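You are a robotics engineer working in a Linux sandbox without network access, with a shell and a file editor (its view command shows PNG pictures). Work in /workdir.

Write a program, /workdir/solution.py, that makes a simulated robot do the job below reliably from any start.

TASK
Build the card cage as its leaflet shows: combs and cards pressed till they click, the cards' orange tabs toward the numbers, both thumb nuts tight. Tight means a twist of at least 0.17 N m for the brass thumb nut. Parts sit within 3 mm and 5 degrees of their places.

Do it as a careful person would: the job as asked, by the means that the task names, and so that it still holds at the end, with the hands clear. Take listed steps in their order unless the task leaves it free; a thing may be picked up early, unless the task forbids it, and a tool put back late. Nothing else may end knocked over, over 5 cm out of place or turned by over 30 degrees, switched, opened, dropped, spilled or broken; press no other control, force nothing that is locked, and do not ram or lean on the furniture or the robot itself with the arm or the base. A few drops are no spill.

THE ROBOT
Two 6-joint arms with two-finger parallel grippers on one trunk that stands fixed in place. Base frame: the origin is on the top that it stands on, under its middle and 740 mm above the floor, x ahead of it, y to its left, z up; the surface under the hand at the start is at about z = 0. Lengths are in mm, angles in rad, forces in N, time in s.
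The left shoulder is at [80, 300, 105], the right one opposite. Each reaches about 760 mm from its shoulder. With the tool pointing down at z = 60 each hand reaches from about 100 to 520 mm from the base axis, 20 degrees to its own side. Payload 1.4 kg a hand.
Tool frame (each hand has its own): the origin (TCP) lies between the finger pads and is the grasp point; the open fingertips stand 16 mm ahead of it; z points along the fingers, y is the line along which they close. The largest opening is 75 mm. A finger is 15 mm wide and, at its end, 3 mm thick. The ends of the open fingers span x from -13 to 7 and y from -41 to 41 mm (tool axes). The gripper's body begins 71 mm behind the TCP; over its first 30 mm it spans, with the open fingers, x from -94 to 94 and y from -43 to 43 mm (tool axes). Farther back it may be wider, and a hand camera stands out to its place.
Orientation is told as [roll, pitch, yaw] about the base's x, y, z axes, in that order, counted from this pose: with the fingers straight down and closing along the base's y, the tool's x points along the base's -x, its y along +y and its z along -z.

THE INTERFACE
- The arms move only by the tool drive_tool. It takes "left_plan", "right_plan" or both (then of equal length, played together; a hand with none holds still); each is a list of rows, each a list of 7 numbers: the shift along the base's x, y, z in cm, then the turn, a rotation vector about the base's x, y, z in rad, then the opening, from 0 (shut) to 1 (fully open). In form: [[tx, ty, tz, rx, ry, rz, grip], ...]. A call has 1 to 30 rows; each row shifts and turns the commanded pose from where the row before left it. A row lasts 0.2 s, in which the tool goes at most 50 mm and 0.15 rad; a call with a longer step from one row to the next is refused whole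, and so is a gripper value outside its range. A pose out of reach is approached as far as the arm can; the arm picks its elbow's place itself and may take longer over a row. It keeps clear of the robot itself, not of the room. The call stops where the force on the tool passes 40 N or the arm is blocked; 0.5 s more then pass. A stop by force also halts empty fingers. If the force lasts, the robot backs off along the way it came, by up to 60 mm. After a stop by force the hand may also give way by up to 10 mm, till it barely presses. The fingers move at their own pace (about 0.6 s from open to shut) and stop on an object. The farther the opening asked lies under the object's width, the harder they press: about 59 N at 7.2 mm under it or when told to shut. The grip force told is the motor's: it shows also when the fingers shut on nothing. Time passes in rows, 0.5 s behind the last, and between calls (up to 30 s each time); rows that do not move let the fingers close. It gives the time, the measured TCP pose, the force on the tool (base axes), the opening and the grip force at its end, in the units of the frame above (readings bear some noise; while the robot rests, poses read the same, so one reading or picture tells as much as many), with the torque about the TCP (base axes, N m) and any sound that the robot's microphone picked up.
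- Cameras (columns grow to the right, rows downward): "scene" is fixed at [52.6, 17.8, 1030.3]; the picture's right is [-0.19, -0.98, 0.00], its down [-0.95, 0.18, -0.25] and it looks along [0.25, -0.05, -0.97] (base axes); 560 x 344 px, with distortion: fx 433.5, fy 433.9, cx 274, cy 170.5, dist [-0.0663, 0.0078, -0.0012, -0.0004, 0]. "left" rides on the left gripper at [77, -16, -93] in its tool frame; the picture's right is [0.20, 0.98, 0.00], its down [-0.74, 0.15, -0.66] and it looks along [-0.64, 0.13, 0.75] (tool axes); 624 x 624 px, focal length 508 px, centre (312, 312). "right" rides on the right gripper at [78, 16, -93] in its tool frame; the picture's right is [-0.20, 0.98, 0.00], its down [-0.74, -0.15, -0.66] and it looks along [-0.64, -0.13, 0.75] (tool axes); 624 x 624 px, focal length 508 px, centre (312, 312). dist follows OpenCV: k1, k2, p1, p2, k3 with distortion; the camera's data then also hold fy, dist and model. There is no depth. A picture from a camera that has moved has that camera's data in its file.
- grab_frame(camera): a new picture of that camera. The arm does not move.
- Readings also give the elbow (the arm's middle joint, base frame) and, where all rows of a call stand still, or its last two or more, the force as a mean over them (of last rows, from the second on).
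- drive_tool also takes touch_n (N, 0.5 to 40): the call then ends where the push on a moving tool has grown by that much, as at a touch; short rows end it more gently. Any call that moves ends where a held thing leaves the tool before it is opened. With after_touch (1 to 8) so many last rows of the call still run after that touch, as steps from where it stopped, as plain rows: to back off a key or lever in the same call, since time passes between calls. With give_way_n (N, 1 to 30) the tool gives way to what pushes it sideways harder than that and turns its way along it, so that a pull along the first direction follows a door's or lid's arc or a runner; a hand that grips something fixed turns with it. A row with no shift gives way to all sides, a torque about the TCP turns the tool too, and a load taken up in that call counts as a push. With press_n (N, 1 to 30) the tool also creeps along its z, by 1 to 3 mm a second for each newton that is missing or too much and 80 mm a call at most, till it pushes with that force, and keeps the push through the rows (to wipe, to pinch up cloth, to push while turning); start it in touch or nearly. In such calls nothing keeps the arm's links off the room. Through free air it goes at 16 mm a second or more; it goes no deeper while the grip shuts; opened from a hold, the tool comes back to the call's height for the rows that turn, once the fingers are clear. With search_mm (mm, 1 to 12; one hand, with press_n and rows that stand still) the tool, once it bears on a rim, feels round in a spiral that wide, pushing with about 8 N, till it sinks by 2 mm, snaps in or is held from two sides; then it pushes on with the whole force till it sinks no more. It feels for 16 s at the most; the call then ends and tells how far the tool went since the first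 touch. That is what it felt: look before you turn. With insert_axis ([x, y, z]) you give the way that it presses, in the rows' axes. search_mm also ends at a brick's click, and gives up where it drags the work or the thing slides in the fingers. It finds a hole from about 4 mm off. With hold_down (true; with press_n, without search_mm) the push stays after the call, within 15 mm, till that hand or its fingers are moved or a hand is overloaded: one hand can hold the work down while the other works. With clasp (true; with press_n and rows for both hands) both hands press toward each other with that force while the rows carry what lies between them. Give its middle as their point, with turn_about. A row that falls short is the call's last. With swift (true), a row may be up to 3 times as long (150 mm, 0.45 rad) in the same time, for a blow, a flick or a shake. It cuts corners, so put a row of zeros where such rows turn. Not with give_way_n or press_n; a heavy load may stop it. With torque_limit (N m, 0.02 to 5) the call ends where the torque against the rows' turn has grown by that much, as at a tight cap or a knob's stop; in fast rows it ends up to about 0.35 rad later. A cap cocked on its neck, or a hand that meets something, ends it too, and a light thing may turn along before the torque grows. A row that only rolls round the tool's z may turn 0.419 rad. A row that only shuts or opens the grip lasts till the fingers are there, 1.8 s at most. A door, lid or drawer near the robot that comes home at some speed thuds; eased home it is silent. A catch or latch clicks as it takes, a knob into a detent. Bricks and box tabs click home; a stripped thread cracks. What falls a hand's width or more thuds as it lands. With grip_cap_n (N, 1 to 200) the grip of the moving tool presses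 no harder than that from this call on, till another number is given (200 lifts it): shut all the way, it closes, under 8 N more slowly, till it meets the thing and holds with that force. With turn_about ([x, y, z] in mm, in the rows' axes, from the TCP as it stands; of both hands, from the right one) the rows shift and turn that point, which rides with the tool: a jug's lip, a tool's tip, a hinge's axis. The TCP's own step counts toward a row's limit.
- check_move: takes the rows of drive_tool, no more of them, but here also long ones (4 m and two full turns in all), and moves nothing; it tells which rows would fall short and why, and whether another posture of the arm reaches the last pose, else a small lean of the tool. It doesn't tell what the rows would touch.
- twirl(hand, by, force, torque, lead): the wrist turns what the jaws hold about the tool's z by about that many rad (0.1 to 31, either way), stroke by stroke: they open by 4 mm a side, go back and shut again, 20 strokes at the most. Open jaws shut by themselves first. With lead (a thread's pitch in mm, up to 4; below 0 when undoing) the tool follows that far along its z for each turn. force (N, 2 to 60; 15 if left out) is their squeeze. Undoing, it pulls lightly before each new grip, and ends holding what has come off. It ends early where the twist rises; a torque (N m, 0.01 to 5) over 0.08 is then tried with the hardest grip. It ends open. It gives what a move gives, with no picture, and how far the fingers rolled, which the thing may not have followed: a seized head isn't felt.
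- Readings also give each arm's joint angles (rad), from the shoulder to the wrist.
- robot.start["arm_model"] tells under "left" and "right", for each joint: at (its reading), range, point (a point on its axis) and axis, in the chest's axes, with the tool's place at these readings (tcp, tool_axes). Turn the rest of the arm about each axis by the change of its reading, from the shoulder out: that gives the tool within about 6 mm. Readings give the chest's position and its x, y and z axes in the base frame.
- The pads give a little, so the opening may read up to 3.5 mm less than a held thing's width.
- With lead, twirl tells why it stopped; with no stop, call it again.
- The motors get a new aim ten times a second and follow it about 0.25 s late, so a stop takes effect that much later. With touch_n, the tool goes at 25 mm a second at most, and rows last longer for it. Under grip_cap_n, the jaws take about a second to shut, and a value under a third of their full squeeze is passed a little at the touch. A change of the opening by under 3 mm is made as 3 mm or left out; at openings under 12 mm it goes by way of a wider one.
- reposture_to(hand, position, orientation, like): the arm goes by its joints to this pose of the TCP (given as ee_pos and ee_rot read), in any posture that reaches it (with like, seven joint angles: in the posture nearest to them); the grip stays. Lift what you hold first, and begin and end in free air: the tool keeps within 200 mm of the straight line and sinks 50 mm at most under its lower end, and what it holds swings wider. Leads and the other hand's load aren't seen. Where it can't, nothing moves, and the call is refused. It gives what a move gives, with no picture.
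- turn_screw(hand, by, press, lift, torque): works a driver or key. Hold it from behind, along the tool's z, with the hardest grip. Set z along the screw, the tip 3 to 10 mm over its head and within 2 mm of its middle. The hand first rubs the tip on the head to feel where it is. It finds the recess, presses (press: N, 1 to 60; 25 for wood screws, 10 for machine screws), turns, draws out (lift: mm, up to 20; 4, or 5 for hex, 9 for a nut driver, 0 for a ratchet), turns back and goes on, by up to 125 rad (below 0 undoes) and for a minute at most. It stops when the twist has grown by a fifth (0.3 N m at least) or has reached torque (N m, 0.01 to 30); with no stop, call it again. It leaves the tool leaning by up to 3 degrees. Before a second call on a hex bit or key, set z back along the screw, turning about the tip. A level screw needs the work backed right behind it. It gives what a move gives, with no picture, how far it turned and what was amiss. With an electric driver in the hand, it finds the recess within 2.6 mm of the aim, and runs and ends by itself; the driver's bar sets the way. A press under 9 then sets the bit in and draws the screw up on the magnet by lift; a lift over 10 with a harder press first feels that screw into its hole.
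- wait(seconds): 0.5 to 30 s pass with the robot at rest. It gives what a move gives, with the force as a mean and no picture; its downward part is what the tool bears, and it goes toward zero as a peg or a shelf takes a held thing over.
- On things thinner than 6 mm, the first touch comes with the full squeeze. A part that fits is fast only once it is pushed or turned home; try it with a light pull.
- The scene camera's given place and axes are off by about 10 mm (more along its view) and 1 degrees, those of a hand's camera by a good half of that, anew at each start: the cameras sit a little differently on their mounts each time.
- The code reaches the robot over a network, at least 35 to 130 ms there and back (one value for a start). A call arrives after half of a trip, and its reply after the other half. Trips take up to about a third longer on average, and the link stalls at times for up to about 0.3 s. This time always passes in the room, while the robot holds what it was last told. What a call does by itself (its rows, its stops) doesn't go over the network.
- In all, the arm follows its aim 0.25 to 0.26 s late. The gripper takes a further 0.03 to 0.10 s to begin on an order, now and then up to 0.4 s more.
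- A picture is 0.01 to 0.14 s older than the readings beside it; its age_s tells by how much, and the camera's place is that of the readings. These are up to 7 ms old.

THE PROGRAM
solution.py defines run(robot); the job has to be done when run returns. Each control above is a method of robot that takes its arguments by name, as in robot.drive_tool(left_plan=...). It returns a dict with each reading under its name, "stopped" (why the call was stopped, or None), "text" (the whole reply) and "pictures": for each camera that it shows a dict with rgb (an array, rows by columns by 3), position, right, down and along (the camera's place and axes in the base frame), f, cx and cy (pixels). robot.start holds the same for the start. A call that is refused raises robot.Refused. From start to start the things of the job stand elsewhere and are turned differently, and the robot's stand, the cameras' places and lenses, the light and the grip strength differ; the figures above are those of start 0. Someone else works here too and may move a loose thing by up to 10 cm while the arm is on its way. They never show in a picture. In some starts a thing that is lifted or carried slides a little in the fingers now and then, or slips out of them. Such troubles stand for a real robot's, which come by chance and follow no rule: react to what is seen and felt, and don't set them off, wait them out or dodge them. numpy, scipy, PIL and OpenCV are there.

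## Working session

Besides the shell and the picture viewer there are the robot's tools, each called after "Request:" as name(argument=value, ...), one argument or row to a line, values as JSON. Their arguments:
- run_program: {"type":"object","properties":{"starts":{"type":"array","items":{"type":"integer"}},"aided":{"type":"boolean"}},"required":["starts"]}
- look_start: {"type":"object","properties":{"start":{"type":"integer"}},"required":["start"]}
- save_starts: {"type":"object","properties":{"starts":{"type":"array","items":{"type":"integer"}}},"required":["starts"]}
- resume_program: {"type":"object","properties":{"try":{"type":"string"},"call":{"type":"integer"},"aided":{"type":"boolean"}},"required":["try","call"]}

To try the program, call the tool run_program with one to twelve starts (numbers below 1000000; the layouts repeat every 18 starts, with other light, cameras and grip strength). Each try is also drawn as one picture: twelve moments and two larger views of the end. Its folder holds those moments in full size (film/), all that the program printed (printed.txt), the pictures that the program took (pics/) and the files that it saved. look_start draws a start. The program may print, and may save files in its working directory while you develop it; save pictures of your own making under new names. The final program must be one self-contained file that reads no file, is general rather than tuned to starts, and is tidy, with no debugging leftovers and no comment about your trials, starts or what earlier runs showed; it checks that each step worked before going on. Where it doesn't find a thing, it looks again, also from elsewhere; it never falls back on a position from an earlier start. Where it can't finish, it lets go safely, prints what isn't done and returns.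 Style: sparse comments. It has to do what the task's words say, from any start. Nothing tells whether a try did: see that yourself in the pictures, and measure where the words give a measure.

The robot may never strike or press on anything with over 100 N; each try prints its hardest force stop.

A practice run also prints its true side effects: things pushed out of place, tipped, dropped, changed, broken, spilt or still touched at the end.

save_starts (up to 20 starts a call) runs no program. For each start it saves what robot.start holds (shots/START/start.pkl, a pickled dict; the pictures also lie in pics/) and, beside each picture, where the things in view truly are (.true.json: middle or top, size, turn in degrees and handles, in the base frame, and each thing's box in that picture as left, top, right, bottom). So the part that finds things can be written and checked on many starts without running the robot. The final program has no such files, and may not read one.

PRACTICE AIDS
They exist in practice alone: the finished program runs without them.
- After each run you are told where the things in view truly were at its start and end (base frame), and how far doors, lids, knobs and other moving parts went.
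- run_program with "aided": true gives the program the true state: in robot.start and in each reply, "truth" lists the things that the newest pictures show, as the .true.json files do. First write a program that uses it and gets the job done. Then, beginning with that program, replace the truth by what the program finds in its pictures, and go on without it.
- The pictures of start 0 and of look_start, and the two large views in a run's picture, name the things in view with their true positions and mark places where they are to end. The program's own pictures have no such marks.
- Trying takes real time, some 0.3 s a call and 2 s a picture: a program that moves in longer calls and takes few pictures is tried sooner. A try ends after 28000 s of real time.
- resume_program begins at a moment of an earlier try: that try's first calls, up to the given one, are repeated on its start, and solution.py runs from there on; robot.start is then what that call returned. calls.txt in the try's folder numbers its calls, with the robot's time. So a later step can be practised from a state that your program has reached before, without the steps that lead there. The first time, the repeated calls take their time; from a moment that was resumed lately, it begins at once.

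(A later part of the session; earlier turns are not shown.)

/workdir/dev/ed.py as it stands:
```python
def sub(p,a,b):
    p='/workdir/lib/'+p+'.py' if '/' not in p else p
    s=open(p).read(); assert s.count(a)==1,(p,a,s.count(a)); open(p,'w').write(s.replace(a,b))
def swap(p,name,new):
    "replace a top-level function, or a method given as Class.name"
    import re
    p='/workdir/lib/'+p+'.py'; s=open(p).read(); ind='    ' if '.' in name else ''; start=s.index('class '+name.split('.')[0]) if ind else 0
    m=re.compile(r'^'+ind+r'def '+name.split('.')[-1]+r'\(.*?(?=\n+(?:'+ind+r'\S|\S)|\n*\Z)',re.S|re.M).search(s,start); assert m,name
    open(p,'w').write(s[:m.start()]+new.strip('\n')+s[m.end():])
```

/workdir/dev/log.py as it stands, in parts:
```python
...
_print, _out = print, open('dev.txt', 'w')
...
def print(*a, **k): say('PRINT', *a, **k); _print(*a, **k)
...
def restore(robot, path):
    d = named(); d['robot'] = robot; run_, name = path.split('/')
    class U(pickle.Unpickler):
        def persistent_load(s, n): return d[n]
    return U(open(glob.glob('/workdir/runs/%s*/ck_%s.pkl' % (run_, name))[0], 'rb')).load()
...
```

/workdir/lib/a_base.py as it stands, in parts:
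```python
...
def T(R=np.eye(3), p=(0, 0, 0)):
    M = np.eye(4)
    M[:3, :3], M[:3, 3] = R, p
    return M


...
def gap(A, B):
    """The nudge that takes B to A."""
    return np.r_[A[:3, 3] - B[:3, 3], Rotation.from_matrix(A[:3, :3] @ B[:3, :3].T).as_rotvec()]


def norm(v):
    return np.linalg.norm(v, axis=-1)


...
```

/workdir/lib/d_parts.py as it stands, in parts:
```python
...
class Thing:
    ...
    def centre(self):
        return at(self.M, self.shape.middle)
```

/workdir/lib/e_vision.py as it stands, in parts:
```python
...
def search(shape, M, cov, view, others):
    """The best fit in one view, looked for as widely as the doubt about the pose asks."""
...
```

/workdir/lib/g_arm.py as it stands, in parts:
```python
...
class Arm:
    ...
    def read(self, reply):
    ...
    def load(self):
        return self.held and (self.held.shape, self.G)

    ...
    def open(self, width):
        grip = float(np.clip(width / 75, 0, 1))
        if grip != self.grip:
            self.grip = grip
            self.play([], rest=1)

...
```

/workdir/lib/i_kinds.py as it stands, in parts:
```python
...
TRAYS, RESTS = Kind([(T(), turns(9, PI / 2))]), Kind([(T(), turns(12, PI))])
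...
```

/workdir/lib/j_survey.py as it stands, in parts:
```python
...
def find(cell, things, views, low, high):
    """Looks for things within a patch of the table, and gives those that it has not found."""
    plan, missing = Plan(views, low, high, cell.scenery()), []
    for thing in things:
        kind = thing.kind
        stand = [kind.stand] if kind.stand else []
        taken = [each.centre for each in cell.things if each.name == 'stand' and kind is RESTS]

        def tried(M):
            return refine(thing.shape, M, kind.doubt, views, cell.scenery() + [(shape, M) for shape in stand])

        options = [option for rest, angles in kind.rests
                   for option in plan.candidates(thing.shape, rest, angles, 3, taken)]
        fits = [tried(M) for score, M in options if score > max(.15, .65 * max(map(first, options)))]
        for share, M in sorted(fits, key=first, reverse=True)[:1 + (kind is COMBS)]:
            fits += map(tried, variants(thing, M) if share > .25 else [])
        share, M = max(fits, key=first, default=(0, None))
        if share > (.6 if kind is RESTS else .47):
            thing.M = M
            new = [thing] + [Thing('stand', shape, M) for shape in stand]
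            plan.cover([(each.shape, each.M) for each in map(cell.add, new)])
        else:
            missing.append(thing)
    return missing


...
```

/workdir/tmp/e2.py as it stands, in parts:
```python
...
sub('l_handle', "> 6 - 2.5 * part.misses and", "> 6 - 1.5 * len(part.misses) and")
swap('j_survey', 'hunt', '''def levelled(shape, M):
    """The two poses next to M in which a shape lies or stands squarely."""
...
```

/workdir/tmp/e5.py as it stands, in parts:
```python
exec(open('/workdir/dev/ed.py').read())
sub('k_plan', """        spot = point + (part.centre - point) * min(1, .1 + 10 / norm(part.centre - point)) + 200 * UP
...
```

```bash
cd /workdir && grep -n "refine white\|refine HOLDER\|CHECKPOINT -1" runs/050_start67/dev.txt | head -20; cat lib/f_find.py lib/b_colours.py lib/e_vision.py
```

```text
107:    refine white [ 544. -350.   36.] tilt 1 share 0.35
108:    refine white [ 573. -350.   36.] tilt 0 share 0.40
109:    refine white [ 514. -350.   37.] tilt 1 share 0.43
110:    refine white [ 515. -349.   37.] tilt 1 share 0.51
117:CHECKPOINT -1 call 132 time 315.7
672:    refine white [ 422. -295.   40.] tilt 5 share 0.90
673:    refine white [ 421. -295.   36.] tilt 0 share 0.90
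674:    refine white [ 422. -295.   40.] tilt 90 share 0.29
679:    refine white [ 421. -295.   35.] tilt 1 share 0.87
680:    refine white [ 421. -295.   35.] tilt 1 share 0.87
681:    refine white [ 421. -295.   35.] tilt 90 share 0.31
694:    refine white [ 262. -100.  198.] tilt 12 share 0.71
695:    refine white [ 263. -100.  195.] tilt 11 share 0.73
696:    refine white [ 261. -101.  179.] tilt 13 share 0.44
697:    refine white [ 261. -102.  169.] tilt 13 share 0.39
698:    refine white [ 256. -105.  194.] tilt 3 share 0.52
699:    refine white [266. -98. 200.] tilt 14 share 0.57
700:    refine white [ 249. -109.  201.] tilt 9 share 0.50
701:    refine white [266. -97. 203.] tilt 43 share 0.60
706:    refine white [ 421. -143.   76.] tilt 0 share 0.79
# ---------------------------------------------------------------- finding things

GRID = 2.5
CAMERA_DOUBT = spread(2.2, .008)


def refine(shape, M, cov, views, others):
    """Fits a shape in the views that show it best, each with its own camera error; gives share found and pose."""
    def worth(view):
        U = view.project(at(M, shape.P[outline(view, shape, M, others)[0]]))
        return len(U) * np.linalg.det(np.cov(U.T) + np.eye(2)) ** .3 if len(U) > 8 else 0

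    near = [view for view in views if view.within(view.project(at(M, shape.corners[::3]))).any()]
    fits = []
    for view in sorted(near, key=worth, reverse=True)[:6]:
        if fits and worth(view) == 0:
            break
        S = cov + CAMERA_DOUBT
        fits.append(fit := search(shape, M, S, view, others))
        if fit.share > .5:
            gain = cov @ np.linalg.inv(S)
            M, cov = nudge(M, gain @ gap(fit.M, M)), cov - gain @ (S - fit.cov) @ gain.T
    shares = sorted(fit.found / (fit.count + 3) for fit in fits) or [0]
    return np.average(shares, weights=np.linspace(1, 2, len(shares))), M


class Plan:
    """A patch of the table seen from above: maps of how well some views agree on a colour at a height."""

    def __init__(self, views, low, high, scenery):
        self.views, self.low, self.known = views, np.array(low, float), {}
        self.size = tuple(((np.array(high) - low) / GRID).astype(int)[::-1])
        self.ground = np.stack(np.meshgrid(*map(np.arange, self.size))[::-1], -1) * GRID + self.low
        for view in views:
            self.known[view] = (np.full(156 * 156, np.inf), np.full(156 * 156, NOTHING))
            self.cover(view.covers, [view])
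        self.cover(scenery)

    def cover(self, things, views=None):
        """Notes known things, which hide what lies behind them and explain their own colour."""
        self.layers = {}
        for view in views or self.views:
            pixels = (np.stack(np.meshgrid(np.arange(156), np.arange(156)), -1).reshape(-1, 2) + .5) * view.size / 156 - .5
            (far, colour), (nearest, colours) = cast(things, view.eye, view.rays(pixels)), self.known[view]
            colours[far < nearest] = colour[far < nearest]
            np.minimum(nearest, far, out=nearest)

    def layer(self, code, z):
        if (code, z) not in self.layers:
            X, total, weight = np.dstack([self.ground, np.full(self.size[::-1], z)]).astype(np.float32), 0, .5
            for view in self.views:
                far, colour = (a.reshape(156, 156) for a in self.known[view])
                explained = np.isin(colour, (code, HIDDEN, CODE['paper']))
                far = cv2.erode(np.where(explained, 0, np.minimum(far, 900)).astype(np.float32), np.ones((3, 3)))
                U = ((view.project(X) + .5) / view.size).astype(np.float32)
                like, far = (cv2.remap(a, U * len(a) - .5, None, cv2.INTER_LINEAR)
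                             for a in (likeness(code, view.tones).astype(np.float32), far))
                distance = norm(X - view.eye)
                trust = (distance < far + 9) * ramp(distance, 750, 250)
                total, weight = total + trust * like, weight + trust
            self.layers[code, z] = (total / weight).astype(np.float32)
        return self.layers[code, z]

    def candidates(self, shape, rest, turns, most, taken=()):
        """The best poses, with their scores, for a shape that rests in a given way and is turned by one of `turns`."""
        corners = at(rest, shape.corners)
        low, high = corners.min(0), corners.max(0)
        reach = np.arange(-(n := int(norm(corners[:, :2]).max() / GRID) + 5), n + 1) * GRID
        slices = []
        for share in (.6,) if high[2] - low[2] < 25 else (.3, .6, .93):
            z = round(low[2] + share * (high[2] - low[2]))
            X = at(inv(rest), box(reach, reach, [z]))
            masks = {}
            for E, code, _, _ in shape.parts:
                masks[code] = masks.get(code, False) | ((X @ E[:, :3].T + E[:, 3]).max(1) < 1.4).reshape(len(reach), -1)
            for code, mask in masks.items():
                if code > 0 and code != CODE['grey'] and mask.any():
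                    inner, outer = (cv2.dilate(np.float32(mask), np.ones((k, k))) for k in (3, 9))
                    slices.append((self.layer(code, z), np.float32(mask / mask.sum() - .6 * (outer - inner) / (outer - inner).sum())))
        scores = []
        for turn in turns:
            A = cv2.getRotationMatrix2D((n, n), np.degrees(turn), 1)
            scores.append(sum(cv2.filter2D(layer, -1, cv2.warpAffine(kernel, A, kernel.shape), borderType=cv2.BORDER_CONSTANT)
                              for layer, kernel in slices) / len(slices))
        best, turn, found = np.max(scores, 0), np.argmax(scores, 0), []
        for point in taken:
            best[norm((self.ground - point[:2]) / (55, 26)) < 1] = 0
        for _ in range(most):
            spot = np.unravel_index(best.argmax(), best.shape)
            found.append((best[spot], T(Rz(turns[turn[spot]]), [*self.ground[spot], 0]) @ rest))
            best[norm(self.ground - self.ground[spot]) < 10 + n * GRID * .4] = 0
        return found

    def evidence(self, view, codes):
        """Maps of how much each pixel speaks for some colours rather than for what is known, and of the free depth."""
        size = view.tones[0].shape
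        far, colour = (cv2.resize(np.float32(a).reshape(156, 156), size, interpolation=0) for a in self.known[view])
        expected = np.zeros(size)
        for code in set(np.unique(colour).astype(int)) - {NOTHING}:
            like = 1 if code in (HIDDEN, CODE['paper']) else likeness(code, view.tones)
            expected = np.maximum(expected, like * cv2.dilate(np.uint8(colour == code), np.ones((7, 7))))
        likes = [likeness(code, view.tones) for code in codes]
        maps = [cv2.GaussianBlur(np.float32(like - np.maximum(expected, 1 - like)), (0, 0), 1.5) for like in likes]
        far[[0, -1]] = far[:, [0, -1]] = 0
        return np.array(maps), far

    def poses(self, shape, levels, most):
        """The best poses for a shape that may lie or lean in any way, with the area in mm² that speaks for each."""
        points, normals, codes = shape.skin
        main, body = codes[0], points[codes == codes[0]]
        middle = (body.min(0) + body.max(0)) / 2
        points = points - middle
        codes, channel = np.unique(codes, return_inverse=True)
        evidence = {view: self.evidence(view, codes) for view in self.views}
        corners = box(*zip(shape.low, shape.high)) - middle

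        def score(R, p):
            p[:, 2] = np.maximum(p[:, 2], -(R[:, 2] @ corners.T).min(1) - 3)
            total = np.zeros(len(R))
            for view, (maps, far) in evidence.items():
                i = np.nonzero(view.within(view.project(p), -150))[0]
                distance = norm(p[i] - view.eye)
                facing = np.float32(np.einsum('ni,nij->nj', unit(view.eye - p[i]), R[i])) @ normals.T
                x, y, z = (np.float32(R[i].transpose(0, 2, 1) @ axis) @ points.T + np.float32((p[i] - view.eye) @ axis)[:, None]
                           for axis in view.C[:3, :3].T)
                u, v = (np.clip(a / np.maximum(z, 1) * np.float32(view.f / 2) + np.float32(c / 2), 0, len(far) - 1).astype(int)
                        for a, c in zip((x, y), view.c))
                seen = (facing > 0) & (x * x + y * y + z * z < (far[v, u] + 4) ** 2)
                total[i] += (maps[channel, v, u] * facing * seen).sum(1) * ramp(distance, 750, 250)
            return total

        def tilts(sizes):
            return Rotation.from_rotvec(RNG.normal(size=(len(sizes), 3)) * sizes[:, None]).as_matrix()

        n, volume = 24000, np.float64([self.layer(main, z) for z in levels]).ravel() + 1e-3
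        seeds = [RNG.choice(len(odds), n // 2, p=odds / odds.sum()) for odds in (volume ** 2, volume ** 6)]
        level, spot = np.divmod(np.ravel(seeds), np.prod(self.size))
        p = np.c_[self.ground.reshape(-1, 2)[spot], levels[level]]
        R = Rotation.from_rotvec(RNG.uniform(-PI, PI, (n, 1)) * UP).as_matrix() @ tilts(RNG.random(n) ** 2 * .7)
        R = R @ Rotation.create_group('O').as_matrix()[RNG.integers(24, size=n)]
        best, flips = score(R, p), Rotation.create_group('D2').as_matrix()
        for most_kept, rounds, size in ((2000, 15, 14), (500, 60, 9), (160, 150, 6)):
            cells = collections.defaultdict(itertools.count)
            keep = [k for k in np.argsort(-best) if next(cells[tuple(p[k] // 30)]) < most_kept / 12][:most_kept]
            R, p, best, n = R[keep], p[keep], best[keep], len(keep)
            for k in range(rounds):
                sizes = size * RNG.random(n) ** 1.5
                S = tilts(sizes / norm(points).max() * RNG.uniform(0, 2, n)) @ R @ flips[RNG.integers(4, size=n) * (k % 3 == 0)]
                q = p + RNG.normal(size=(n, 3)) * (sizes * RNG.random(n))[:, None]
                better = (new := score(S, q)) > best
                R[better], p[better], best[better] = S[better], q[better], new[better]
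        found = []
        for k in np.argsort(-best):
            M = T(R[k], p[k]) @ T(p=-middle)
            if all(norm(at(M, shape.skin[0])[:, None] - at(N, shape.skin[0])).min(1).mean() > 7 for _, N in found):
                found.append((best[k], M))
        return found[:most]
# ---------------------------------------------------------------- colours

# Per colour, with the table top as grey of brightness 1: hue and its tolerance in degrees,
# then the ramps (from, to) of saturation and of brightness that rise into it and fall out of it.
PALETTE = {
    'other': (0, 999, (-2, -1, 8, 9), (-2, -1, 8, 9)),
    'green': (143, 28, (.07, .18, 8, 9), (.03, .08, 8, 9)),
    'black': (0, 999, (-2, -1, .2, .35), (-2, -1, .45, .65)),
    'grey': (0, 999, (-2, -1, .1, .18), (.25, .42, 8, 9)),
    'cream': (45, 32, (.025, .05, .18, .28), (.2, .35, 8, 9)),
    'paper': (40, 35, (.025, .045, .16, .26), (.5, .8, 8, 9)),
    'white': (50, 45, (.012, .03, .12, .2), (.25, .42, 8, 9)),
    'brass': (44, 16, (.13, .28, 8, 9), (.08, .16, 8, 9)),
    'orange': (23, 13, (.3, .5, 8, 9), (.15, .3, 8, 9)),
    'red': (3, 14, (.25, .45, 8, 9), (.05, .12, 8, 9)),
    'yellow': (46, 13, (.2, .38, 8, 9), (.1, .2, 8, 9)),
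    'blue': (225, 22, (.1, .25, 8, 9), (.06, .14, 8, 9)),
}
CODE = {name: k for k, name in enumerate(PALETTE)}
HIDDEN, NOTHING = -2, -1
GLARE = np.array([1.06, 1.02, .92])  # overexposed spots count as cream


def tone(rgb):
    """Hue, saturation and brightness."""
    r, g, b = rgb[..., 0], rgb[..., 1], rgb[..., 2]
    value = (r + g + b) / 3
    x, y = r - (g + b) / 2, (g - b) * .866
    return np.degrees(np.arctan2(y, x)), np.hypot(x, y) / (value + .05) * 2 / 3, value


def likeness(code, tones):
    hue, tolerance, *ramps = list(PALETTE.values())[code]
    like = ramp(np.abs((tones[0] - hue + 180) % 360 - 180), tolerance * 1.2, tolerance * .7)
    for x, (a, b, c, d) in zip(tones[1:], ramps):
        like = like * ramp(x, a, b) * ramp(x, d, c)
    return like


# ---------------------------------------------------------------- pictures

def camera_pose(picture):
    axes = np.array([picture['right'], picture['down'], picture['along']]).T
    return T(Rotation.from_matrix(axes).as_matrix(), picture['position'])


class View:
    """A picture with its camera's pose; `covers` are the (shape, pose) pairs of the robot that hide part of it."""

    def __init__(self, picture, C, white, covers=()):
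        self.picture, self.C, self.white, self.covers = picture, C, white, list(covers)
        self.f, self.c = picture['f'], np.array([picture['cx'], picture['cy']]) - .5
        raw = cv2.GaussianBlur(picture['rgb'].astype(np.float32), (0, 0), .7)
        glare = (ramp(raw.max(-1), 243, 253) * ramp(raw.min(-1), 200, 220))[..., None]
        self.rgb = np.float32((1 - glare) * raw / white + glare * (raw / white).mean(-1, keepdims=True) * GLARE)
        self.size = np.array(self.rgb.shape[1::-1])

    @property
    def eye(self):
        return self.C[:3, 3]

    def project(self, X):
        local = (X - self.eye) @ self.C[:3, :3]
        return local[..., :2] / np.maximum(local[..., 2:], 1) * self.f + self.c

    def rays(self, U):
        flat = (np.asarray(U, float) - self.c) / self.f
        return unit(np.concatenate([flat, np.ones_like(flat[..., :1])], -1)) @ self.C[:3, :3].T

    def sample(self, U):
        U = U.astype(np.float32)
        return cv2.remap(self.rgb, U[..., 0], U[..., 1], cv2.INTER_LINEAR, borderMode=cv2.BORDER_REPLICATE)

    def tones(self):
        return tone(cv2.resize(self.rgb, None, fx=.5, fy=.5, interpolation=cv2.INTER_AREA))

    def within(self, U, rim=3):
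        return ((U > rim) & (U < self.size - 1 - rim)).all(-1)


def cast(things, eye, D):
    far, colour = np.full(len(D), np.inf), np.full(len(D), NOTHING)
    for shape, M in things:
        t, code = shape.cast(at(inv(M), eye), D @ M[:3, :3])
        hit = t < far
        far[hit], colour[hit] = t[hit], code[hit]
    return far, colour


def outline(view, shape, M, others):
    """The points of a shape's outline that a view should show, their normals, and the colours on both sides."""
    eye = unit(at(inv(M), view.eye) - shape.P)
    d1, d2, mark = (eye * shape.n1).sum(1), (eye * shape.n2).sum(1), shape.outside >= 0
    X = at(M, shape.P)
    U = view.project(X)
    i = np.nonzero(np.where(mark, d1 > .3, (d1 - shape.sheen) * (d2 - shape.sheen) < 0) & view.within(U, 4))[0]
    X, U, mark = X[i], U[i], mark[i]
    if not len(i):
        return i, U, i, i
    N = unit(view.project(X + .3 * shape.tangent[i] @ M[:3, :3].T) - U)[:, ::-1] * [-1, 1]
    out = np.where(mark[:, None], shape.n2[i], shape.n1[i] + shape.n2[i]) @ M[:3, :3].T
    N *= np.where(((view.project(X + .1 * out) - U) * N).sum(1) < 0, -1, 1)[:, None]
    rays = view.rays(np.vstack([U + k * N for k in (0, -1.5, 1.5, 3)]))
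    far, colour = (a.reshape(4, -1) for a in cast([(shape, M), *others, *view.covers], view.eye, rays))
    distance = norm(X - view.eye)
    outside = np.where(mark, shape.outside[i], colour[2])
    ok = (far[0] > distance - .7) & (far[2:] > distance - 4).all(0) & (colour[:2] != HIDDEN).all(0)
    ok &= mark | (colour[1] == shape.inside[i]) & (outside != shape.inside[i])
    return i[ok], N[ok], shape.inside[i][ok], np.where(outside == CODE['paper'], 0, np.maximum(outside, 0))[ok]


def edges(view, U, N, inside, outside, reach):
    """For each point, the offsets along its normal and how much each looks like the expected edge."""
    t = np.arange(-reach - 3, reach + 4)
    line = U[:, None] + t[:, None] * N[:, None]
    P = sum(view.sample(line + k * (N[:, ::-1] * [1, -1])[:, None]) for k in (-1.2, 0, 1.2)) / 3
    g = norm(P[:, :-2] - P[:, 2:])
    a, b, c = g[:, 1:-3], g[:, 2:-2], g[:, 3:-1]
    before, after = (P[:, :-6] + P[:, 1:-5]) / 2, (P[:, 6:] + P[:, 5:-1]) / 2
    q = np.zeros_like(b)
    for k, m in set(zip(inside, outside)):
        rows = (inside == k) & (outside == m)
        inner, outer = tone(before[rows]), tone(after[rows])
        behind = np.maximum(likeness(m, outer), .5 * ramp(outer[2], .35, .2))
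        q[rows] = likeness(k, inner) * behind * (1 - .8 * likeness(k, outer) * (k != CODE['other']))
    q *= (b >= a) & (b > c) & view.within(line[:, 3:-3], 2)
    faint = .012 + .03 * P[:, 3:-3].mean(-1)
    return t[3:-3] + np.clip(.5 * (a - c) / np.minimum(a - 2 * b + c, -1e-6), -.5, .5), q * b * b / (b * b + faint ** 2)


class Fit:
    """A shape's pose from its edges in some views, with M0 and cov as what was known before."""

    def __init__(self, shape, M0, cov, views, others=(), reach=(12, 6, 3), start=None):
        M, W0 = M0 if start is None else start, np.linalg.inv(cov)
        for R in reach:
            data = []
            for view in views:
                i, N, inside, outside = outline(view, shape, M, others)
                if len(i) > 2:
                    U = view.project(at(M, shape.P[i]))
                    data.append((view, shape.P[i], N, U, *edges(view, U, N, inside, outside, R)))
            for sigma in np.maximum(R * np.array([.7, .5, .35, .25, .17]), .7):
                H, g, self.found, self.count = W0.copy(), -W0 @ gap(M, M0), 0, 0
                for view, P, N, U, t, q in data:
                    X = at(M, P)
                    V = view.project(X)
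                    r = t - ((V - U) * N).sum(1)[:, None]
                    w = q * np.exp(-.5 * (r / sigma) ** 2)
                    r, w = (w * r).sum(1) / (w.sum(1) + 1e-9), w.sum(1) / (w.sum(1) + .15)
                    G = np.stack([((view.project(X + .1 * e) - V) * N).sum(1) * 10 for e in np.eye(3)], 1)
                    J = np.hstack([G, np.cross(X - M[:3, 3], G)])
                    weighted = J.T * w / (1.5 ** 2 + (sigma / 2) ** 2)
                    H += weighted @ J
                    g += weighted @ r
                    self.found += (w > .5).sum()
                    self.count += len(w)
                M = nudge(M, np.linalg.solve(H, g))
        self.M, self.cov, self.share = M, np.linalg.inv(H), self.found / max(self.count, 1)


def shifts(shape, M, view, others, radius, most=1):
    """The picture shifts, within a radius, that best lay a shape's outline on edges."""
    i, N, inside, outside = outline(view, shape, M, others)
    if len(i) < 6:
        return [np.zeros(2)]
    q = edges(view, view.project(at(M, shape.P[i])), N, inside, outside, int(radius * 1.42) + 2)[1]
    q = cv2.GaussianBlur(cv2.dilate(q, np.ones((1, 3))), (0, 1), 2)
    S = np.array(list(itertools.product(range(-radius, radius + 1, 2), repeat=2)), float)
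    score = q[np.arange(len(i)), np.rint(S @ N.T).astype(int) + q.shape[1] // 2].mean(1)
    best = []
    for _ in range(most):
        best.append(S[score.argmax()])
        score[norm(S - best[-1]) < 12] = 0
    return best


def slid(M, shape, view, pixels):
    """M moved across a view by so many pixels."""
    depth = (at(M, shape.middle) - view.eye) @ view.C[:3, 2]
    return moved(M, view.C[:3, :2] @ (pixels / view.f) * depth)


def search(shape, M, cov, view, others):
    """The best fit in one view, looked for as widely as the doubt about the pose asks."""
    def merit(fit):
        return fit.found - (fit.count - fit.found + gap(fit.M, M) @ np.linalg.solve(cov, gap(fit.M, M))) / 2

    doubt = np.sqrt(cov.diagonal()[:3].sum()) * view.f / norm(at(M, shape.middle) - view.eye)
    fits = [Fit(shape, M, cov, [view], others, (9, 5, 3))]
    if doubt > 7:
        starts = [slid(M, shape, view, s) for s in shifts(shape, M, view, others, int(min(80, doubt * 2)), 4)]
        starts += [starts[0] @ T(p=[0, y, 0]) for y in (PITCH, -PITCH) if doubt > 30 and shape.high[1] > 100]
        fits += [Fit(shape, M, cov, [view], others, (16, 9, 5, 3), start) for start in starts]
    return max(fits, key=merit)


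def table_white(views):
    """The colour of the lit table top in front of the robot."""
    grid, found = box(np.arange(60, 330, 6), np.arange(-340, 340, 6), [0]), []
    for view in views:
        U = view.project(grid)
        free = view.within(U) & np.isinf(cast(view.covers, view.eye, unit(grid - view.eye))[0])
        found += list(view.picture['rgb'][tuple(np.rint(U[free]).astype(int).T[::-1])] + .1)
    value = np.mean(found, 1)
    hues = np.array(found) / value[:, None]
    return hues[(norm(hues - np.median(hues, 0)) < .05) & (value > 60)].mean(0) * np.percentile(value, 65)
```

```bash
cd /workdir && cat > dev/m10.py <<'EOF'
exec(open('/workdir/dev/fallen.py').read())
import json
for d in sorted(glob.glob('/workdir/runs/0[45]*/ck_-1.pkl')):
    run=d.split('/')[-2]
    try: c,parts=restore(None,run+'/-1')
    except Exception as e: continue
    L=pickle.load(open(f'/workdir/runs/{run}/log.pkl','rb'))
    tr={tuple(x['centre']):x['yaw'] for e in L[:40] for x in e['truth'] or [] if x['name']=='leaflet' and abs(x['centre'][1])<450}
    lf=[t for t in c.things if t.name=='leaflet']
    wc=[t for t in c.things if t.name=='white card']
    _print(run, 'cage',c.cage.M[:2,3].round(), 'leaflet', lf and (lf[0].M[:2,3].round(), round(np.degrees(gap(lf[0].M,T())[5]))), list(tr.items())[:1], wc and wc[0].centre.round())
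EOF
timeout 500 python3 dev/m10.py; sed -n 20,117p runs/050_start67/dev.txt | grep -v "pic " | cut -c1-100 | tail -70
```

```text
040_start4 cage [413. -57.] leaflet (array([590.,  38.]), -5) [((596.0, 37.0, 133.0), -96.0)] [ 414. -294.   36.]
040_start6 cage [418. -55.] leaflet (array([583., -51.]), -1) [((583.0, -57.0, 133.0), -92.0)] [ 420. -292.   36.]
041_start50 cage [ 423. -257.] leaflet (array([ 635., -234.]), 0) [((631.0, -239.0, 133.0), -91.0)] [ 423. -493.   37.]
041_start52 cage [414. -52.] leaflet (array([596.,   0.]), 7) [((599.0, -1.0, 133.0), -83.0)] [ 414. -290.   37.]
041_start53 cage [427. -63.] leaflet (array([614., -98.]), 3) [((605.0, -94.0, 133.0), -86.0)] [ 424. -300.   37.]
042_start41 cage [ 421. -109.] leaflet (array([ 606., -108.]), -1) [((603.0, -110.0, 133.0), -91.0)] [ 421. -347.   36.]
042_start43 cage [419. -59.] leaflet (array([604.,  26.]), 3) [((604.0, 24.0, 133.0), -87.0)] [ 419. -296.   36.]
042_start45 cage [ 409. -262.] leaflet (array([ 607., -235.]), 3) [((615.0, -228.0, 133.0), -86.0)] [ 407. -498.   37.]
042_start46 cage [ 428. -170.] leaflet (array([ 625., -247.]), -6) [((617.0, -231.0, 133.0), -95.0)] [ 422. -407.   37.]
042_start47 cage [ 424. -242.] leaflet (array([ 634., -252.]), 2) [((627.0, -260.0, 133.0), -90.0)] [ 428. -480.   37.]
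042_start48 cage [419. -66.] leaflet (array([626., -41.]), -3) [((623.0, -31.0, 133.0), -93.0)] [ 414. -302.   37.]
042_start49 cage [419. -59.] leaflet (array([ 584., -139.]), -2) [((584.0, -141.0, 133.0), -91.0)] [ 418. -297.   36.]
042_start69 cage [425. -66.] leaflet (array([643., -74.]), -2) [((634.0, -67.0, 133.0), -90.0)] [ 420. -304.   36.]
043_start47 cage [ 420. -260.] leaflet (array([ 630., -258.]), 1) [((627.0, -260.0, 133.0), -90.0)] [ 423. -497.   37.]
043_start54 cage [ 429. -109.] leaflet (array([ 594., -100.]), -3) [((583.0, -101.0, 133.0), -93.0)] [ 430. -345.   36.]
043_start55 cage [423. -58.] leaflet (array([ 623., -167.]), -1) [((619.0, -167.0, 133.0), -91.0)] [ 421. -296.   37.]
043_start57 cage [313. -60.] leaflet (array([521., -62.]), 0) [((527.0, -60.0, 133.0), -90.0)] [ 311. -300.   36.]
043_start58 cage [413. -57.] leaflet (array([590.,  42.]), -5) [((596.0, 37.0, 133.0), -96.0)] [ 414. -295.   37.]
043_start60 cage [420. -55.] leaflet (array([585., -51.]), -1) [((583.0, -57.0, 133.0), -92.0)] [ 422. -292.   37.]
043_start65 cage [ 421. -262.] leaflet (array([ 631., -259.]), 0) [((627.0, -260.0, 133.0), -90.0)] [ 422. -498.   37.]
043_start68 cage [ 423. -258.] leaflet (array([ 635., -236.]), 0) [((631.0, -239.0, 133.0), -91.0)] [ 423. -493.   37.]
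050_start62 cage [ 419. -259.] leaflet (array([ 601., -229.]), 2) [((599.0, -215.0, 133.0), -88.0)] [ 417. -497.   37.]
050_start64 cage [ 429. -169.] leaflet (array([ 626., -245.]), -6) [((617.0, -231.0, 133.0), -95.0)] [ 423. -406.   37.]
050_start66 cage [418. -65.] leaflet (array([626., -38.]), -3) [((623.0, -31.0, 133.0), -93.0)] [ 413. -302.   37.]
050_start67 cage [420. -58.] leaflet (array([ 585., -136.]), -2) [((584.0, -141.0, 133.0), -91.0)] [ 515. -349.   37.]
050_start70 cage [414. -52.] leaflet (array([596.,   5.]), 7) [((599.0, -1.0, 133.0), -83.0)] [ 414. -289.   37.]
050_start71 cage [427. -61.] leaflet (array([614., -94.]), 3) [((605.0, -94.0, 133.0), -86.0)] [ 424. -299.   37.]
050_start75 cage [313. -61.] leaflet (array([520., -65.]), -1) [((527.0, -60.0, 133.0), -90.0)] [ 310. -300.   37.]
050_start78 cage [418. -56.] leaflet (array([583., -53.]), -2) [((583.0, -57.0, 133.0), -92.0)] [ 419. -293.   37.]
    refine BAR [ 223. -111.   12.] tilt 0 share 0.59
    refine BAR [218.   9.  13.] tilt 1 share 0.74
    refine BAR [220. -49.  15.] tilt 2 share 0.97
    refine BAR [220. -49.  14.] tilt 2 share 0.97
    refine BAR [220. -48.  14.] tilt 2 share 0.97
    refine BAR [220. -48.  15.] tilt 3 share 0.97
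    refine BAR [220. -49.  16.] tilt 36 share 0.84
    refine red [ 422. -340.   36.] tilt 1 share 0.82
    refine red [ 421. -338.   36.] tilt 1 share 0.60
    refine green [ 421. -251.   36.] tilt 1 share 0.79
    refine green [417. 222.  36.] tilt 2 share 0.85
    refine green [575. 398.  37.] tilt 0 share 0.17
    refine green [417. 224.  36.] tilt 2 share 0.65
    refine green [ 421. -251.   36.] tilt 1 share 0.79
    refine green [575. 398.  37.] tilt 0 share 0.17
    refine green [608. 403.  37.] tilt 0 share 0.16
    refine green [ 420. -250.   35.] tilt 1 share 0.55
    refine yellow [417. 176.  37.] tilt 1 share 0.86
    refine yellow [417. 179.  37.] tilt 2 share 0.63
    refine blue [288. 142.  37.] tilt 1 share 0.92
    refine blue [327. 144.  37.] tilt 1 share 0.37
    refine blue [289. 143.  37.] tilt 2 share 0.71
    refine PILLAR [ 307. -221.   39.] tilt 1 share 0.91
    refine PILLAR [ 306. -276.   38.] tilt 1 share 0.85
    refine PILLAR [ 306. -276.   38.] tilt 1 share 0.89
    refine NUT [ 271. -101.    6.] tilt 0 share 0.87
    refine NUT [ 173. -221.    7.] tilt 0 share 0.91
    refine NUT [ 271. -101.    6.] tilt 0 share 0.87
    refine black [ 549. -353.   37.] tilt 0 share 0.30
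    refine black [418. 131.  36.] tilt 1 share 0.91
    refine black [ 515. -354.   37.] tilt 0 share 0.35
    refine black [419. 133.  36.] tilt 1 share 0.62
    refine COMB [ 97. -48.  19.] tilt 2 share 0.43
    refine COMB [407. 276.   5.] tilt 90 share 0.88
    refine COMB [ 85. -44.   8.] tilt 91 share 0.93
    refine COMB [463. 286.   5.] tilt 91 share 0.49
    refine COMB [ 85. -44.   9.] tilt 91 share 0.92
    refine COMB [ 85. -45.   9.] tilt 91 share 0.93
    refine COMB [ 84. -26.   6.] tilt 92 share 0.78
    refine COMB [ 86. -71.   7.] tilt 90 share 0.69
    refine COMB [ 85. -44.   8.] tilt 89 share 0.70
    refine COMB [408. 276.   5.] tilt 90 share 0.89
    refine COMB [406. 275.   5.] tilt 90 share 0.87
    refine COMB [411. 277.   4.] tilt 90 share 0.82
    refine COMB [380. 269.   6.] tilt 90 share 0.71
    refine COMB [406. 275.   4.] tilt 91 share 0.65
    refine COMB [407. 276.   5.] tilt 90 share 0.88
    refine COMB [463. 286.   5.] tilt 91 share 0.49
    refine COMB [353. 263.   6.] tilt 90 share 0.57
    refine COMB [408. 276.   5.] tilt 90 share 0.89
    refine COMB [406. 275.   5.] tilt 90 share 0.87
    refine COMB [411. 277.   4.] tilt 90 share 0.82
    refine COMB [380. 269.   6.] tilt 90 share 0.71
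    refine COMB [406. 275.   4.] tilt 91 share 0.65
    refine COMB [352. 262.   6.] tilt 90 share 0.55
    refine COMB [368. 266.   6.] tilt 90 share 0.57
    refine COMB [328. 257.   6.] tilt 90 share 0.54
    refine COMB [395. 273.   5.] tilt 90 share 0.64
    refine COMB [365. 266.   6.] tilt 90 share 0.59
    refine white [ 544. -350.   36.] tilt 1 share 0.35
    refine white [ 573. -350.   36.] tilt 0 share 0.40
    refine white [ 514. -350.   37.] tilt 1 share 0.43
    refine white [ 515. -349.   37.] tilt 1 share 0.51
    refine REST [ 210. -145.    5.] tilt 0 share 0.40
    refine REST [ 640. -361.    4.] tilt 0 share 0.29
    refine REST [ 598. -357.    5.] tilt 0 share 0.30
    refine REST [ 210. -145.    5.] tilt 0 share 0.40
    refine REST [ 640. -361.    4.] tilt 0 share 0.29
    refine REST [ 598. -357.    5.] tilt 0 share 0.30
CHECKPOINT -1 call 132 time 315.7
```

```bash
cd /workdir && cat > tmp/e1.py <<'EOF'
exec(open('/workdir/dev/ed.py').read())
sub('f_find', """        for point in taken:
            best[norm((self.ground - point[:2]) / (55, 26)) < 1] = 0
""", """        for M, half in taken:
            best[(np.abs((self.ground - M[:2, 3]) @ M[:2, :2]) < half).all(-1)] = 0
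""")
sub('j_survey', """        taken = [each.centre for each in cell.things if each.name == 'stand' and kind is RESTS]
""", """        taken = [(each.M, (96, 225)) for each in cell.things if each.name == 'leaflet']
        taken += [(each.M, (50, 24)) for each in cell.things if each.name == 'stand' and kind is RESTS]
""")
EOF
python3 tmp/e1.py; f() { sed -n "$2p" runs/$1/dev.txt | grep -v "^    refine" | sed 's/stopped in row \([0-9]*\).*asked;[^]]*\]/touch \1/' | cut -c1-190; }; f 050_start75 728,790; echo; echo =====; f 050_start78 725,775; echo =====; f 050_start67 205,260
```

```text
  pic 229 [712] right nut 48/54 [ 1.2  0.2 -0.6 -0.2  0.  -0. ]  
   [717] right drive_tool ["touch 3 [-0.1  0.6  0.8]
< reach_for TROUBLE the fingers met something
< reach_for widths [74.8, 37.1] [ 142.1 -400.     5.3]
      truth brass thumb nut [153.0, -396.0, 7.0] 12.0 0
< take TROUBLE the fingers met something
< take widths [74.8, 37.1] [ 142.1 -400.     5.3]
      truth brass thumb nut [153.0, -396.0, 7.0] 12.0 0
< fit TROUBLE the fingers met something
> recover [717] t=1239 real=1520
PRINT trying again: the fingers met something
> fit [719] t=1242 real=1521 nut [ 142. -400.    5.] 
> take [719] t=1242 real=1524 nut [ 142. -400.    5.] r 8.3 G[ 8  2 22] z[-0.6 -0.2 -0.8] sp14 skew 0.13
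> reach_for [719] t=1242 real=1524 nut [ 142. -400.    5.] r 8.3 G[ 8  2 22] z[-0.6 -0.2 -0.8] sp14 skew 0.13
  pic 230 [722] right nut 48/54 [-0.5  0.3 -0.4 -0.1  0.1  0. ]  
  pic 231 [725] right nut 50/54 [ 0.6  0.1  0.  -0.2 -0.1  0.1]  
< reach_for widths [74.8, 23.1] [ 141.9 -399.7    5.1]
      truth brass thumb nut [152.0, -394.0, 7.0] 9.0 4
  pic 232 [732] right nut 33/36 [-0.3 -0.9 -0.1 -0.8  1.1  0.1]  
< take widths [74.8, 23.1] [ 140.6 -402.6   38. ]
      truth brass thumb nut [151.0, -399.0, 39.0] 8.0 6
> insert [732] t=1257 real=1534 right 
  pic 233 [737] left nut 30/33 [ 1.  -0.8  6.9  0.3 -0.2 -0.1]  err [-0.  -2.  31.5  0.3  0.1  0.7]
  pic 234 [737] right nut None  err [-0.  -2.  31.5  0.3  0.1  0.7]
  pic 235 [741] left nut 32/34 [ 0.5 -1.2  0.  -0.5 -0.2 -0.1]  err [ 0.4 -0.7 14.1 -0.4 -0.2 -0.4]
  pic 236 [741] right nut None  err [ 0.4 -0.7 14.1 -0.4 -0.2 -0.4]
> enter [741] t=1277 real=1562  
   [742] right drive_tool ["touch 7 [-2.1 -1.1 -0.1]
  pic 237 [744] left nut 27/34 [ 0.6 -0.   0.2 -0.2 -0.1  0. ]  err [-0.3 -0.5  6.   0.2  0.2 -0.3]
  pic 238 [744] right nut None  err [-0.3 -0.5  6.   0.2  0.2 -0.3]
< enter widths [74.8, 22.8] [ 311.5 -185.6  100.6]
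      truth brass thumb nut [318.0, -184.0, 100.0] -105.0 0
    push 7 F [ 2.5 -3.1  8.5] T [-0.01  0.    0.01] [-1.1 -1.4  4.4 -0.2  0.3  0.1]
    push 3 F [-1.4  0.2  1.6] T [0.09 0.03 0.  ] [ 0.4 -1.7  5.8 -0.2  0.  -0.1]
  pic 239 [751] left nut 50/58 [ 0.7 -1.2 -0.3  0.2  0.3  0. ]  err [ 0.5 -0.8  5.5  0.2  0.3  0. ]
  pic 240 [751] right nut None  err [ 0.5 -0.8  5.5  0.2  0.3  0. ]
< insert widths [74.8, 37.1] [ 312.3 -185.9  100.1]
      truth brass thumb nut [318.0, -184.0, 100.0] -105.0 0
CHECKPOINT 13 call 751 time 1290.9

=====
< insert widths [36.5, 74.9] [417.8  67.9  98.6]
      truth brass thumb nut [320.0, 86.0, 7.0] -90.0 0
      truth brass thumb nut [418.0, 64.0, 100.0] 159.0 0
CHECKPOINT 12 call 766 time 1152.5
real time 1425 cpu 223
> fit [766] t=1152 real=1425 nut [319.  89.   6.] 
> take [766] t=1152 real=1426 nut [319.  89.   6.] r 0.3 G[-4 -4 20] z[ 0.2  0.2 -0.9] sp24
> reach_for [767] t=1157 real=1428 nut [319.  89.   6.] r 0.3 G[-4 -4 20] z[ 0.2  0.2 -0.9] sp24
  pic 250 [770] right nut None cage 
> lose [770] t=1161 real=1431 nut [319.  89.   6.]
< lose TROUBLE the nut is not where it was
< reach_for TROUBLE the nut is not where it was
< take TROUBLE the nut is not where it was
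< fit TROUBLE the nut is not where it was
> recover [770] t=1161 real=1431
PRINT trying again: the nut is not where it was
> fit [770] t=1161 real=1431 nut [319.  89.   6.] 
> seek [770] t=1161 real=1431 nut [319.  89.   6.]
  pic 251 [775] left cage 266/273 [-1.5 -0.4 -0.5  0.1  0.1 -0.3]  
  pic 252 [777] left cage 105/151 [-0.4  1.2 -1.5  0.1  0.2  0. ]  
  pic 253 [779] left cage 184/207 [-1.2  1.  -1.2  0.1  0.2 -0.2]  
  HUNT nut views 251 253 patch 231.0 0.0 408.0 178.0 -> 0.85 [279.  15.   9.] tilt 5 truth {(279.0, 9.0, 7.0): 0} cpu 2
  pic 254 [781] left cage None  
  pic 255 [783] left cage 77/99 [-1.8 -2.5  2.  -0.1 -0.  -0. ]  
  pic 256 [785] left cage 141/215 [-0.1 -0.9 -1.1 -0.   0.2 -0.1]  
  HUNT nut views 251 256 patch 220.0 -44.0 338.0 74.0 -> 0.94 [278.   9.   4.] tilt 1 truth {(279.0, 9.0, 7.0): 0} cpu 4
> take [785] t=1189 real=1459 nut [278.   9.   7.] r 0.3 G[-4 -4 20] z[ 0.2  0.2 -0.9] sp24
> reach_for [786] t=1196 real=1463 nut [278.   9.   7.] r 0.3 G[-4 -4 20] z[ 0.2  0.2 -0.9] sp24
  pic 257 [789] right nut 53/54 [ 1.7  4.2 -1.7 -0.6  0.3  0. ] cage 
  pic 258 [793] right nut 53/54 [-0.2  0.1 -0.2 -0.1 -0.1 -0. ] cage 
< reach_for widths [74.9, 23.3] [279.6  13.6   4.8]
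      truth brass thumb nut [279.0, 10.0, 7.0] -87.0 0
  pic 259 [800] right nut 33/33 [ 0.9  0.6  0.2 -0.5  0.2 -0. ] cage 
< take widths [74.9, 23.3] [280.6  14.5  43.3]
      truth brass thumb nut [280.0, 10.0, 45.0] -87.0 0
> examine [800] t=1212 real=1475 nut [281.  14.  43.]
  HUNT nut views 260 263 patch 210.0 -140.0 297.0 -52.0 -> 0.00 [0. 0. 6.] tilt 0 truth {} cpu 2
  pic 264 [809] right nut 33/33 [ 0.2  0.1 -0.1 -0.   0.1  0. ] cage 
> insert [809] t=1226 real=1497 right 
  pic 265 [814] left nut None cage err [ 1.6 -1.3 24.7 -0.3 -0.4 -1.1]
  pic 266 [814] right nut 33/33 [-0.4 -0.3  0.3  0.2 -0.3  0. ] cage err [ 1.2 -1.6 25.1 -0.  -0.6 -1.1]
  pic 267 [818] left nut None cage err [ 0.1 -0.4 13.1 -0.2  0.2  0.1]
=====
  pic 72 [222] right comb 176/217 [-3.6  1.3 -2.1 -1.2  1.8  1.3] cage err [ -5.   14.4 137.8  16.   39.4 -83.9]
< hand_over widths [55.0, 11.3] [378.4 -54.3 163.2]
      truth guide comb [389.0, -62.0, 170.0] -13.0 42
> hand_over [222] t=473 real=666 comb [378. -54. 163.]  l 0.0 G[-13 -39  18] z[ 1.  -0.2  0. ] sp20
  pic 73 [224] right comb 145/195 [ 2.2 -4.1  1.7 -1.5 -0.3 -0.7]  
> reach_for [224] t=478 real=674 comb [302.  13. 288.] l 0.0 G[-13 -39  18] z[ 1.  -0.2  0. ] sp20
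  pic 74 [226] left comb None cage 
  pic 75 [229] left comb None cage 
< reach_for widths [0.0, 11.3] [316.7   7.8 285.5]
      truth guide comb [322.0, 13.0, 304.0] 47.0 53
< hand_over TROUBLE the other hand missed the comb
< hand_over widths [0.0, 11.3] [316.7   7.8 285.5]
      truth guide comb [322.0, 13.0, 304.0] 47.0 53
< fit TROUBLE the other hand missed the comb
> recover [235] t=495 real=690
PRINT trying again: the other hand missed the comb
> fit [238] t=499 real=694 comb [305.  13. 288.] 
> examine [238] t=499 real=694 comb [305.  13. 288.]
  HUNT comb views 76 79 patch 110.0 -247.0 376.0 19.0 -> 0.83 [ 260. -101.  215.] tilt 22 truth {(459.0, -60.0, 30.0): 0} cpu 13
  pic 80 [249] right comb 83/109 [ 0.2  1.2  2.1 -0.7  0.6 -0.2] cage 
> insert [249] t=518 real=740 right 
  pic 81 [254] left comb 132/153 [-0.2 -4.9 -2.8  1.2  0.3  0.3] cage err [-0.3 -7.3 23.6  1.  -0.3 -0.5]
  pic 82 [254] right comb 80/81 [ 0.3 -0.4 -0.4  0.   1.  -0.1] cage err [-0.  -7.7 23.2  1.   0.7 -0.6]
  pic 83 [260] left comb 144/162 [-0.   0.5  0.1  0.1  0.   0. ] cage err [ 1.  -0.2 14.8  0.1 -0.1 -0.3]
  pic 84 [260] right comb 77/78 [ 0.  -0.1 -0.1  0.1  0.   0. ] cage err [ 1.1 -0.2 14.8  0.1 -0.  -0.2]
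  pic 85 [265] left comb 152/171 [-0.   0.3 -0.   0.   0.   0. ] cage err [ 0.5 -0.1 14.6 -0.3 -0.3 -0. ]
  pic 86 [265] right comb 81/82 [ 0.1 -0.1 -0.1  0.   0.  -0. ] cage err [ 0.5 -0.2 14.6 -0.2 -0.2 -0. ]
```

```bash
cd /workdir && cat > dev/s_ho.py <<'EOF'
import glob,re,collections
C=collections.Counter()
for f in sorted(glob.glob('/workdir/runs/0[345]*/dev.txt')):
    L=[l for l in open(f).read().split('\n') if not l.startswith('    refine')]
    for i,l in enumerate(L):
        if l.startswith('> hand_over'):
            j=next((k for k in range(i,len(L)) if L[k].startswith('< hand_over')),None)
            if j is None: continue
            r=next((k for k in range(i,j) if L[k].startswith('> reach_for')),None)
            if r is None: continue
            e=next((k for k in range(r,j) if L[k].startswith('< reach_for')),j)
            pics=[('None' not in x) for x in L[r:e] if x.startswith('  pic')]
            name=re.search(r'real=\d+ (.*?) \[',l)[1].split()[-1]
            C[name,tuple(pics),L[j][12:50] if 'TROUBLE' in L[j] else 'ok']+=1
for k,v in sorted(C.items()): print(k,v)
EOF
python3 dev/s_ho.py; sed -n 165,205p runs/050_start67/dev.txt | grep -v "^    refine" | cut -c1-170
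```

```text
('bar', (True, True), 'ok') 4
('card', (False, False), 'TROUBLE the other hand missed the yell') 2
('card', (False, False), 'ok') 3
('card', (True, False), 'ok') 1
('card', (True, True), 'TROUBLE the other hand missed the blue') 3
('card', (True, True), 'ok') 16
('comb', (False, False), 'TROUBLE the other hand missed the comb') 4
('comb', (False, False), 'ok') 2
('comb', (False, True), 'TROUBLE the other hand missed the comb') 2
('comb', (False, True), 'ok') 3
('comb', (True, False), 'TROUBLE the other hand missed the comb') 1
('comb', (True, False), 'ok') 5
('comb', (True, True), 'TROUBLE the other hand missed the comb') 1
('comb', (True, True), 'ok') 43
('pillar', (True, True), 'ok') 1
> press [179] t=412 real=596 left
    push 10 F [-3.   1.8  7.2] T [ 0.02  0.3  -0.09] [ 0.8  1.1 -0.8  0.  -0.3  0.1]
   [181] left drive_tool ['heard: snap'] [ 1.9 -2.4 19.4]
    push 16 F [ 1.9 -2.4 19.4] T [-0.11  0.3   0.01] [-2.8  3.4 -5.6  0.5  0.4 -0. ]
    push 3 F [-2.5  0.5 -4.5] T [-0.24  0.   -0.02] [-0.9  0.3 -0.4  0.  -0.3 -0.1]
    push 3 F [-0.4  1.1  5.8] T [-0.33 -0.11  0.04] [-3.7  0.2 -2.4  0.1  0.1 -0.1]
  pic 64 [188] right comb 119/168 [ 1.  -0.1 -0.2 -0.1 -0.3 -0.1] cage err [ 1.  -0.1 -0.2 -0.1 -0.3 -0.1]
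  pic 65 [188] left comb 140/180 [-1.  -0.1  0.   0.   0.4  0.3] cage err [ 0.3 -0.2 -0.  -0.1  0.1  0.1]
< insert widths [24.2, 75.0] [461.3 -58.2  29.1]
      truth guide comb [459.0, -60.0, 30.0] 90.0 0
CHECKPOINT 0 call 188 time 426.8
real time 614 cpu 119
> fit [188] t=427 real=614 comb [408. 276.   5.] 
> take [188] t=427 real=614 comb [408. 276.   5.] l 1.1 G[-13 -78  18] z[0.9 0.5 0. ] sp14
> reach_for [189] t=430 real=616 comb [408. 276.   5.] l 1.1 G[-13 -78  18] z[0.9 0.5 0. ] sp14
  pic 66 [192] left comb 176/183 [1.5 0.7 1.  0.9 0.1 0.5]  
  pic 67 [198] left comb 195/203 [ 0.6 -1.5 -0.2  0.2  0.1 -0.2]  
< reach_for widths [34.1, 75.0] [409.1 275.9   4.8]
      truth guide comb [409.0, 272.0, 6.0] 12.0 90
  pic 68 [205] left comb 115/116 [ 0.3  0.3  0.6  0.1  0.1 -0.1]  
< take widths [34.1, 75.0] [408.4 275.8  42.2]
      truth guide comb [408.0, 272.0, 43.0] 12.0 90
> hand_over [205] t=448 real=633 comb [408. 276.  42.]  r 0.6 G[ 0 -3 35] z[ 0.   0.2 -1. ] sp20
  pic 69 [207] left comb 67/116 [ 0.2 -0.1 -0.1 -0.1  0.  -0. ] cage err [ 18.7   8.3 145.9  44.   16.3 -92.8]
> reach_for [207] t=453 real=642 comb [392. -61. 171.] r 0.6 G[ 0 -3 35] z[ 0.   0.2 -1. ] sp20
  pic 70 [210] right comb None cage err [ 18.8   7.9 146.2  44.1  16.2 -92.9]
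  pic 71 [214] right comb None cage err [ 18.8   7.9 146.1  44.1  16.2 -92.9]
< reach_for widths [34.0, 11.3] [391.9 -61.1 170.7]
      truth guide comb [389.0, -62.0, 170.0] -13.0 42
```

```bash
cd /workdir && cat dev/pv.py | head -30; timeout 200 python3 dev/pv.py 050_start67 3 450 69 70 71 72 73 74
```

```text
"pv.py RUN cols size idx[:zoom].. : logged pictures with the outline of the part in work (green found / magenta not)"
exec(open('/workdir/dev/sv.py').read())
def scene(e):
    cage=CAGE
    for x in (PIN_X,-PIN_X)[:e.get('combs',0)]: cage=cage.joined(COMB,T(p=[x,0,0]))
    return [(cage if n=='CAGE' else shape_of(n),M,w) for n,M,w in e['things']]
def shot(e,zoom=0,all_=False):
    v=view_of(e); S=scene(e); sc=3 if zoom else 2
    im=cv2.resize(np.clip(v.rgb[:,:,::-1]*135,0,255).astype(np.uint8),None,fx=sc,fy=sc,interpolation=cv2.INTER_CUBIC); c=None
    for k,(s,M,w) in enumerate(S):
        if w or all_ and len(s.P):
            f=Fit(s,M,spread(.01,1e-4),[v],[(a,b) for j,(a,b,_) in enumerate(S) if j!=k],(3,))
            if w: c=v.project(at(M,s.middle)); print(f.found,f.count,end='; ')
            if id(v) in f.trace:
                V,N,r,ww,P=f.trace[id(v)]
                for u,x in zip(V,ww): cv2.circle(im,tuple(np.rint((u+.5)*sc-.5).astype(int)),2,(0,255,0) if x>.5 else (255,0,255),-1)
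    if zoom and c is not None: im=cv2.getRectSubPix(im,(zoom*sc,zoom*sc),tuple(np.clip(c,zoom/2,624-zoom/2)*sc))
    return np.ascontiguousarray(im[::-1,::-1])
if sys.argv[0].endswith('pv.py'):
    L=log(sys.argv[1]); A=[a.rstrip('a').split(':')+[0] for a in sys.argv[4:]]
    tile([shot(L[int(a[0])],int(a[1]),s.endswith('a')) for a,s in zip(A,sys.argv[4:])],int(sys.argv[2]),int(sys.argv[3]),labels=sys.argv[4:])
68 116; 63 205; 55 181; 174 221; 6 29; 1 69; 
```

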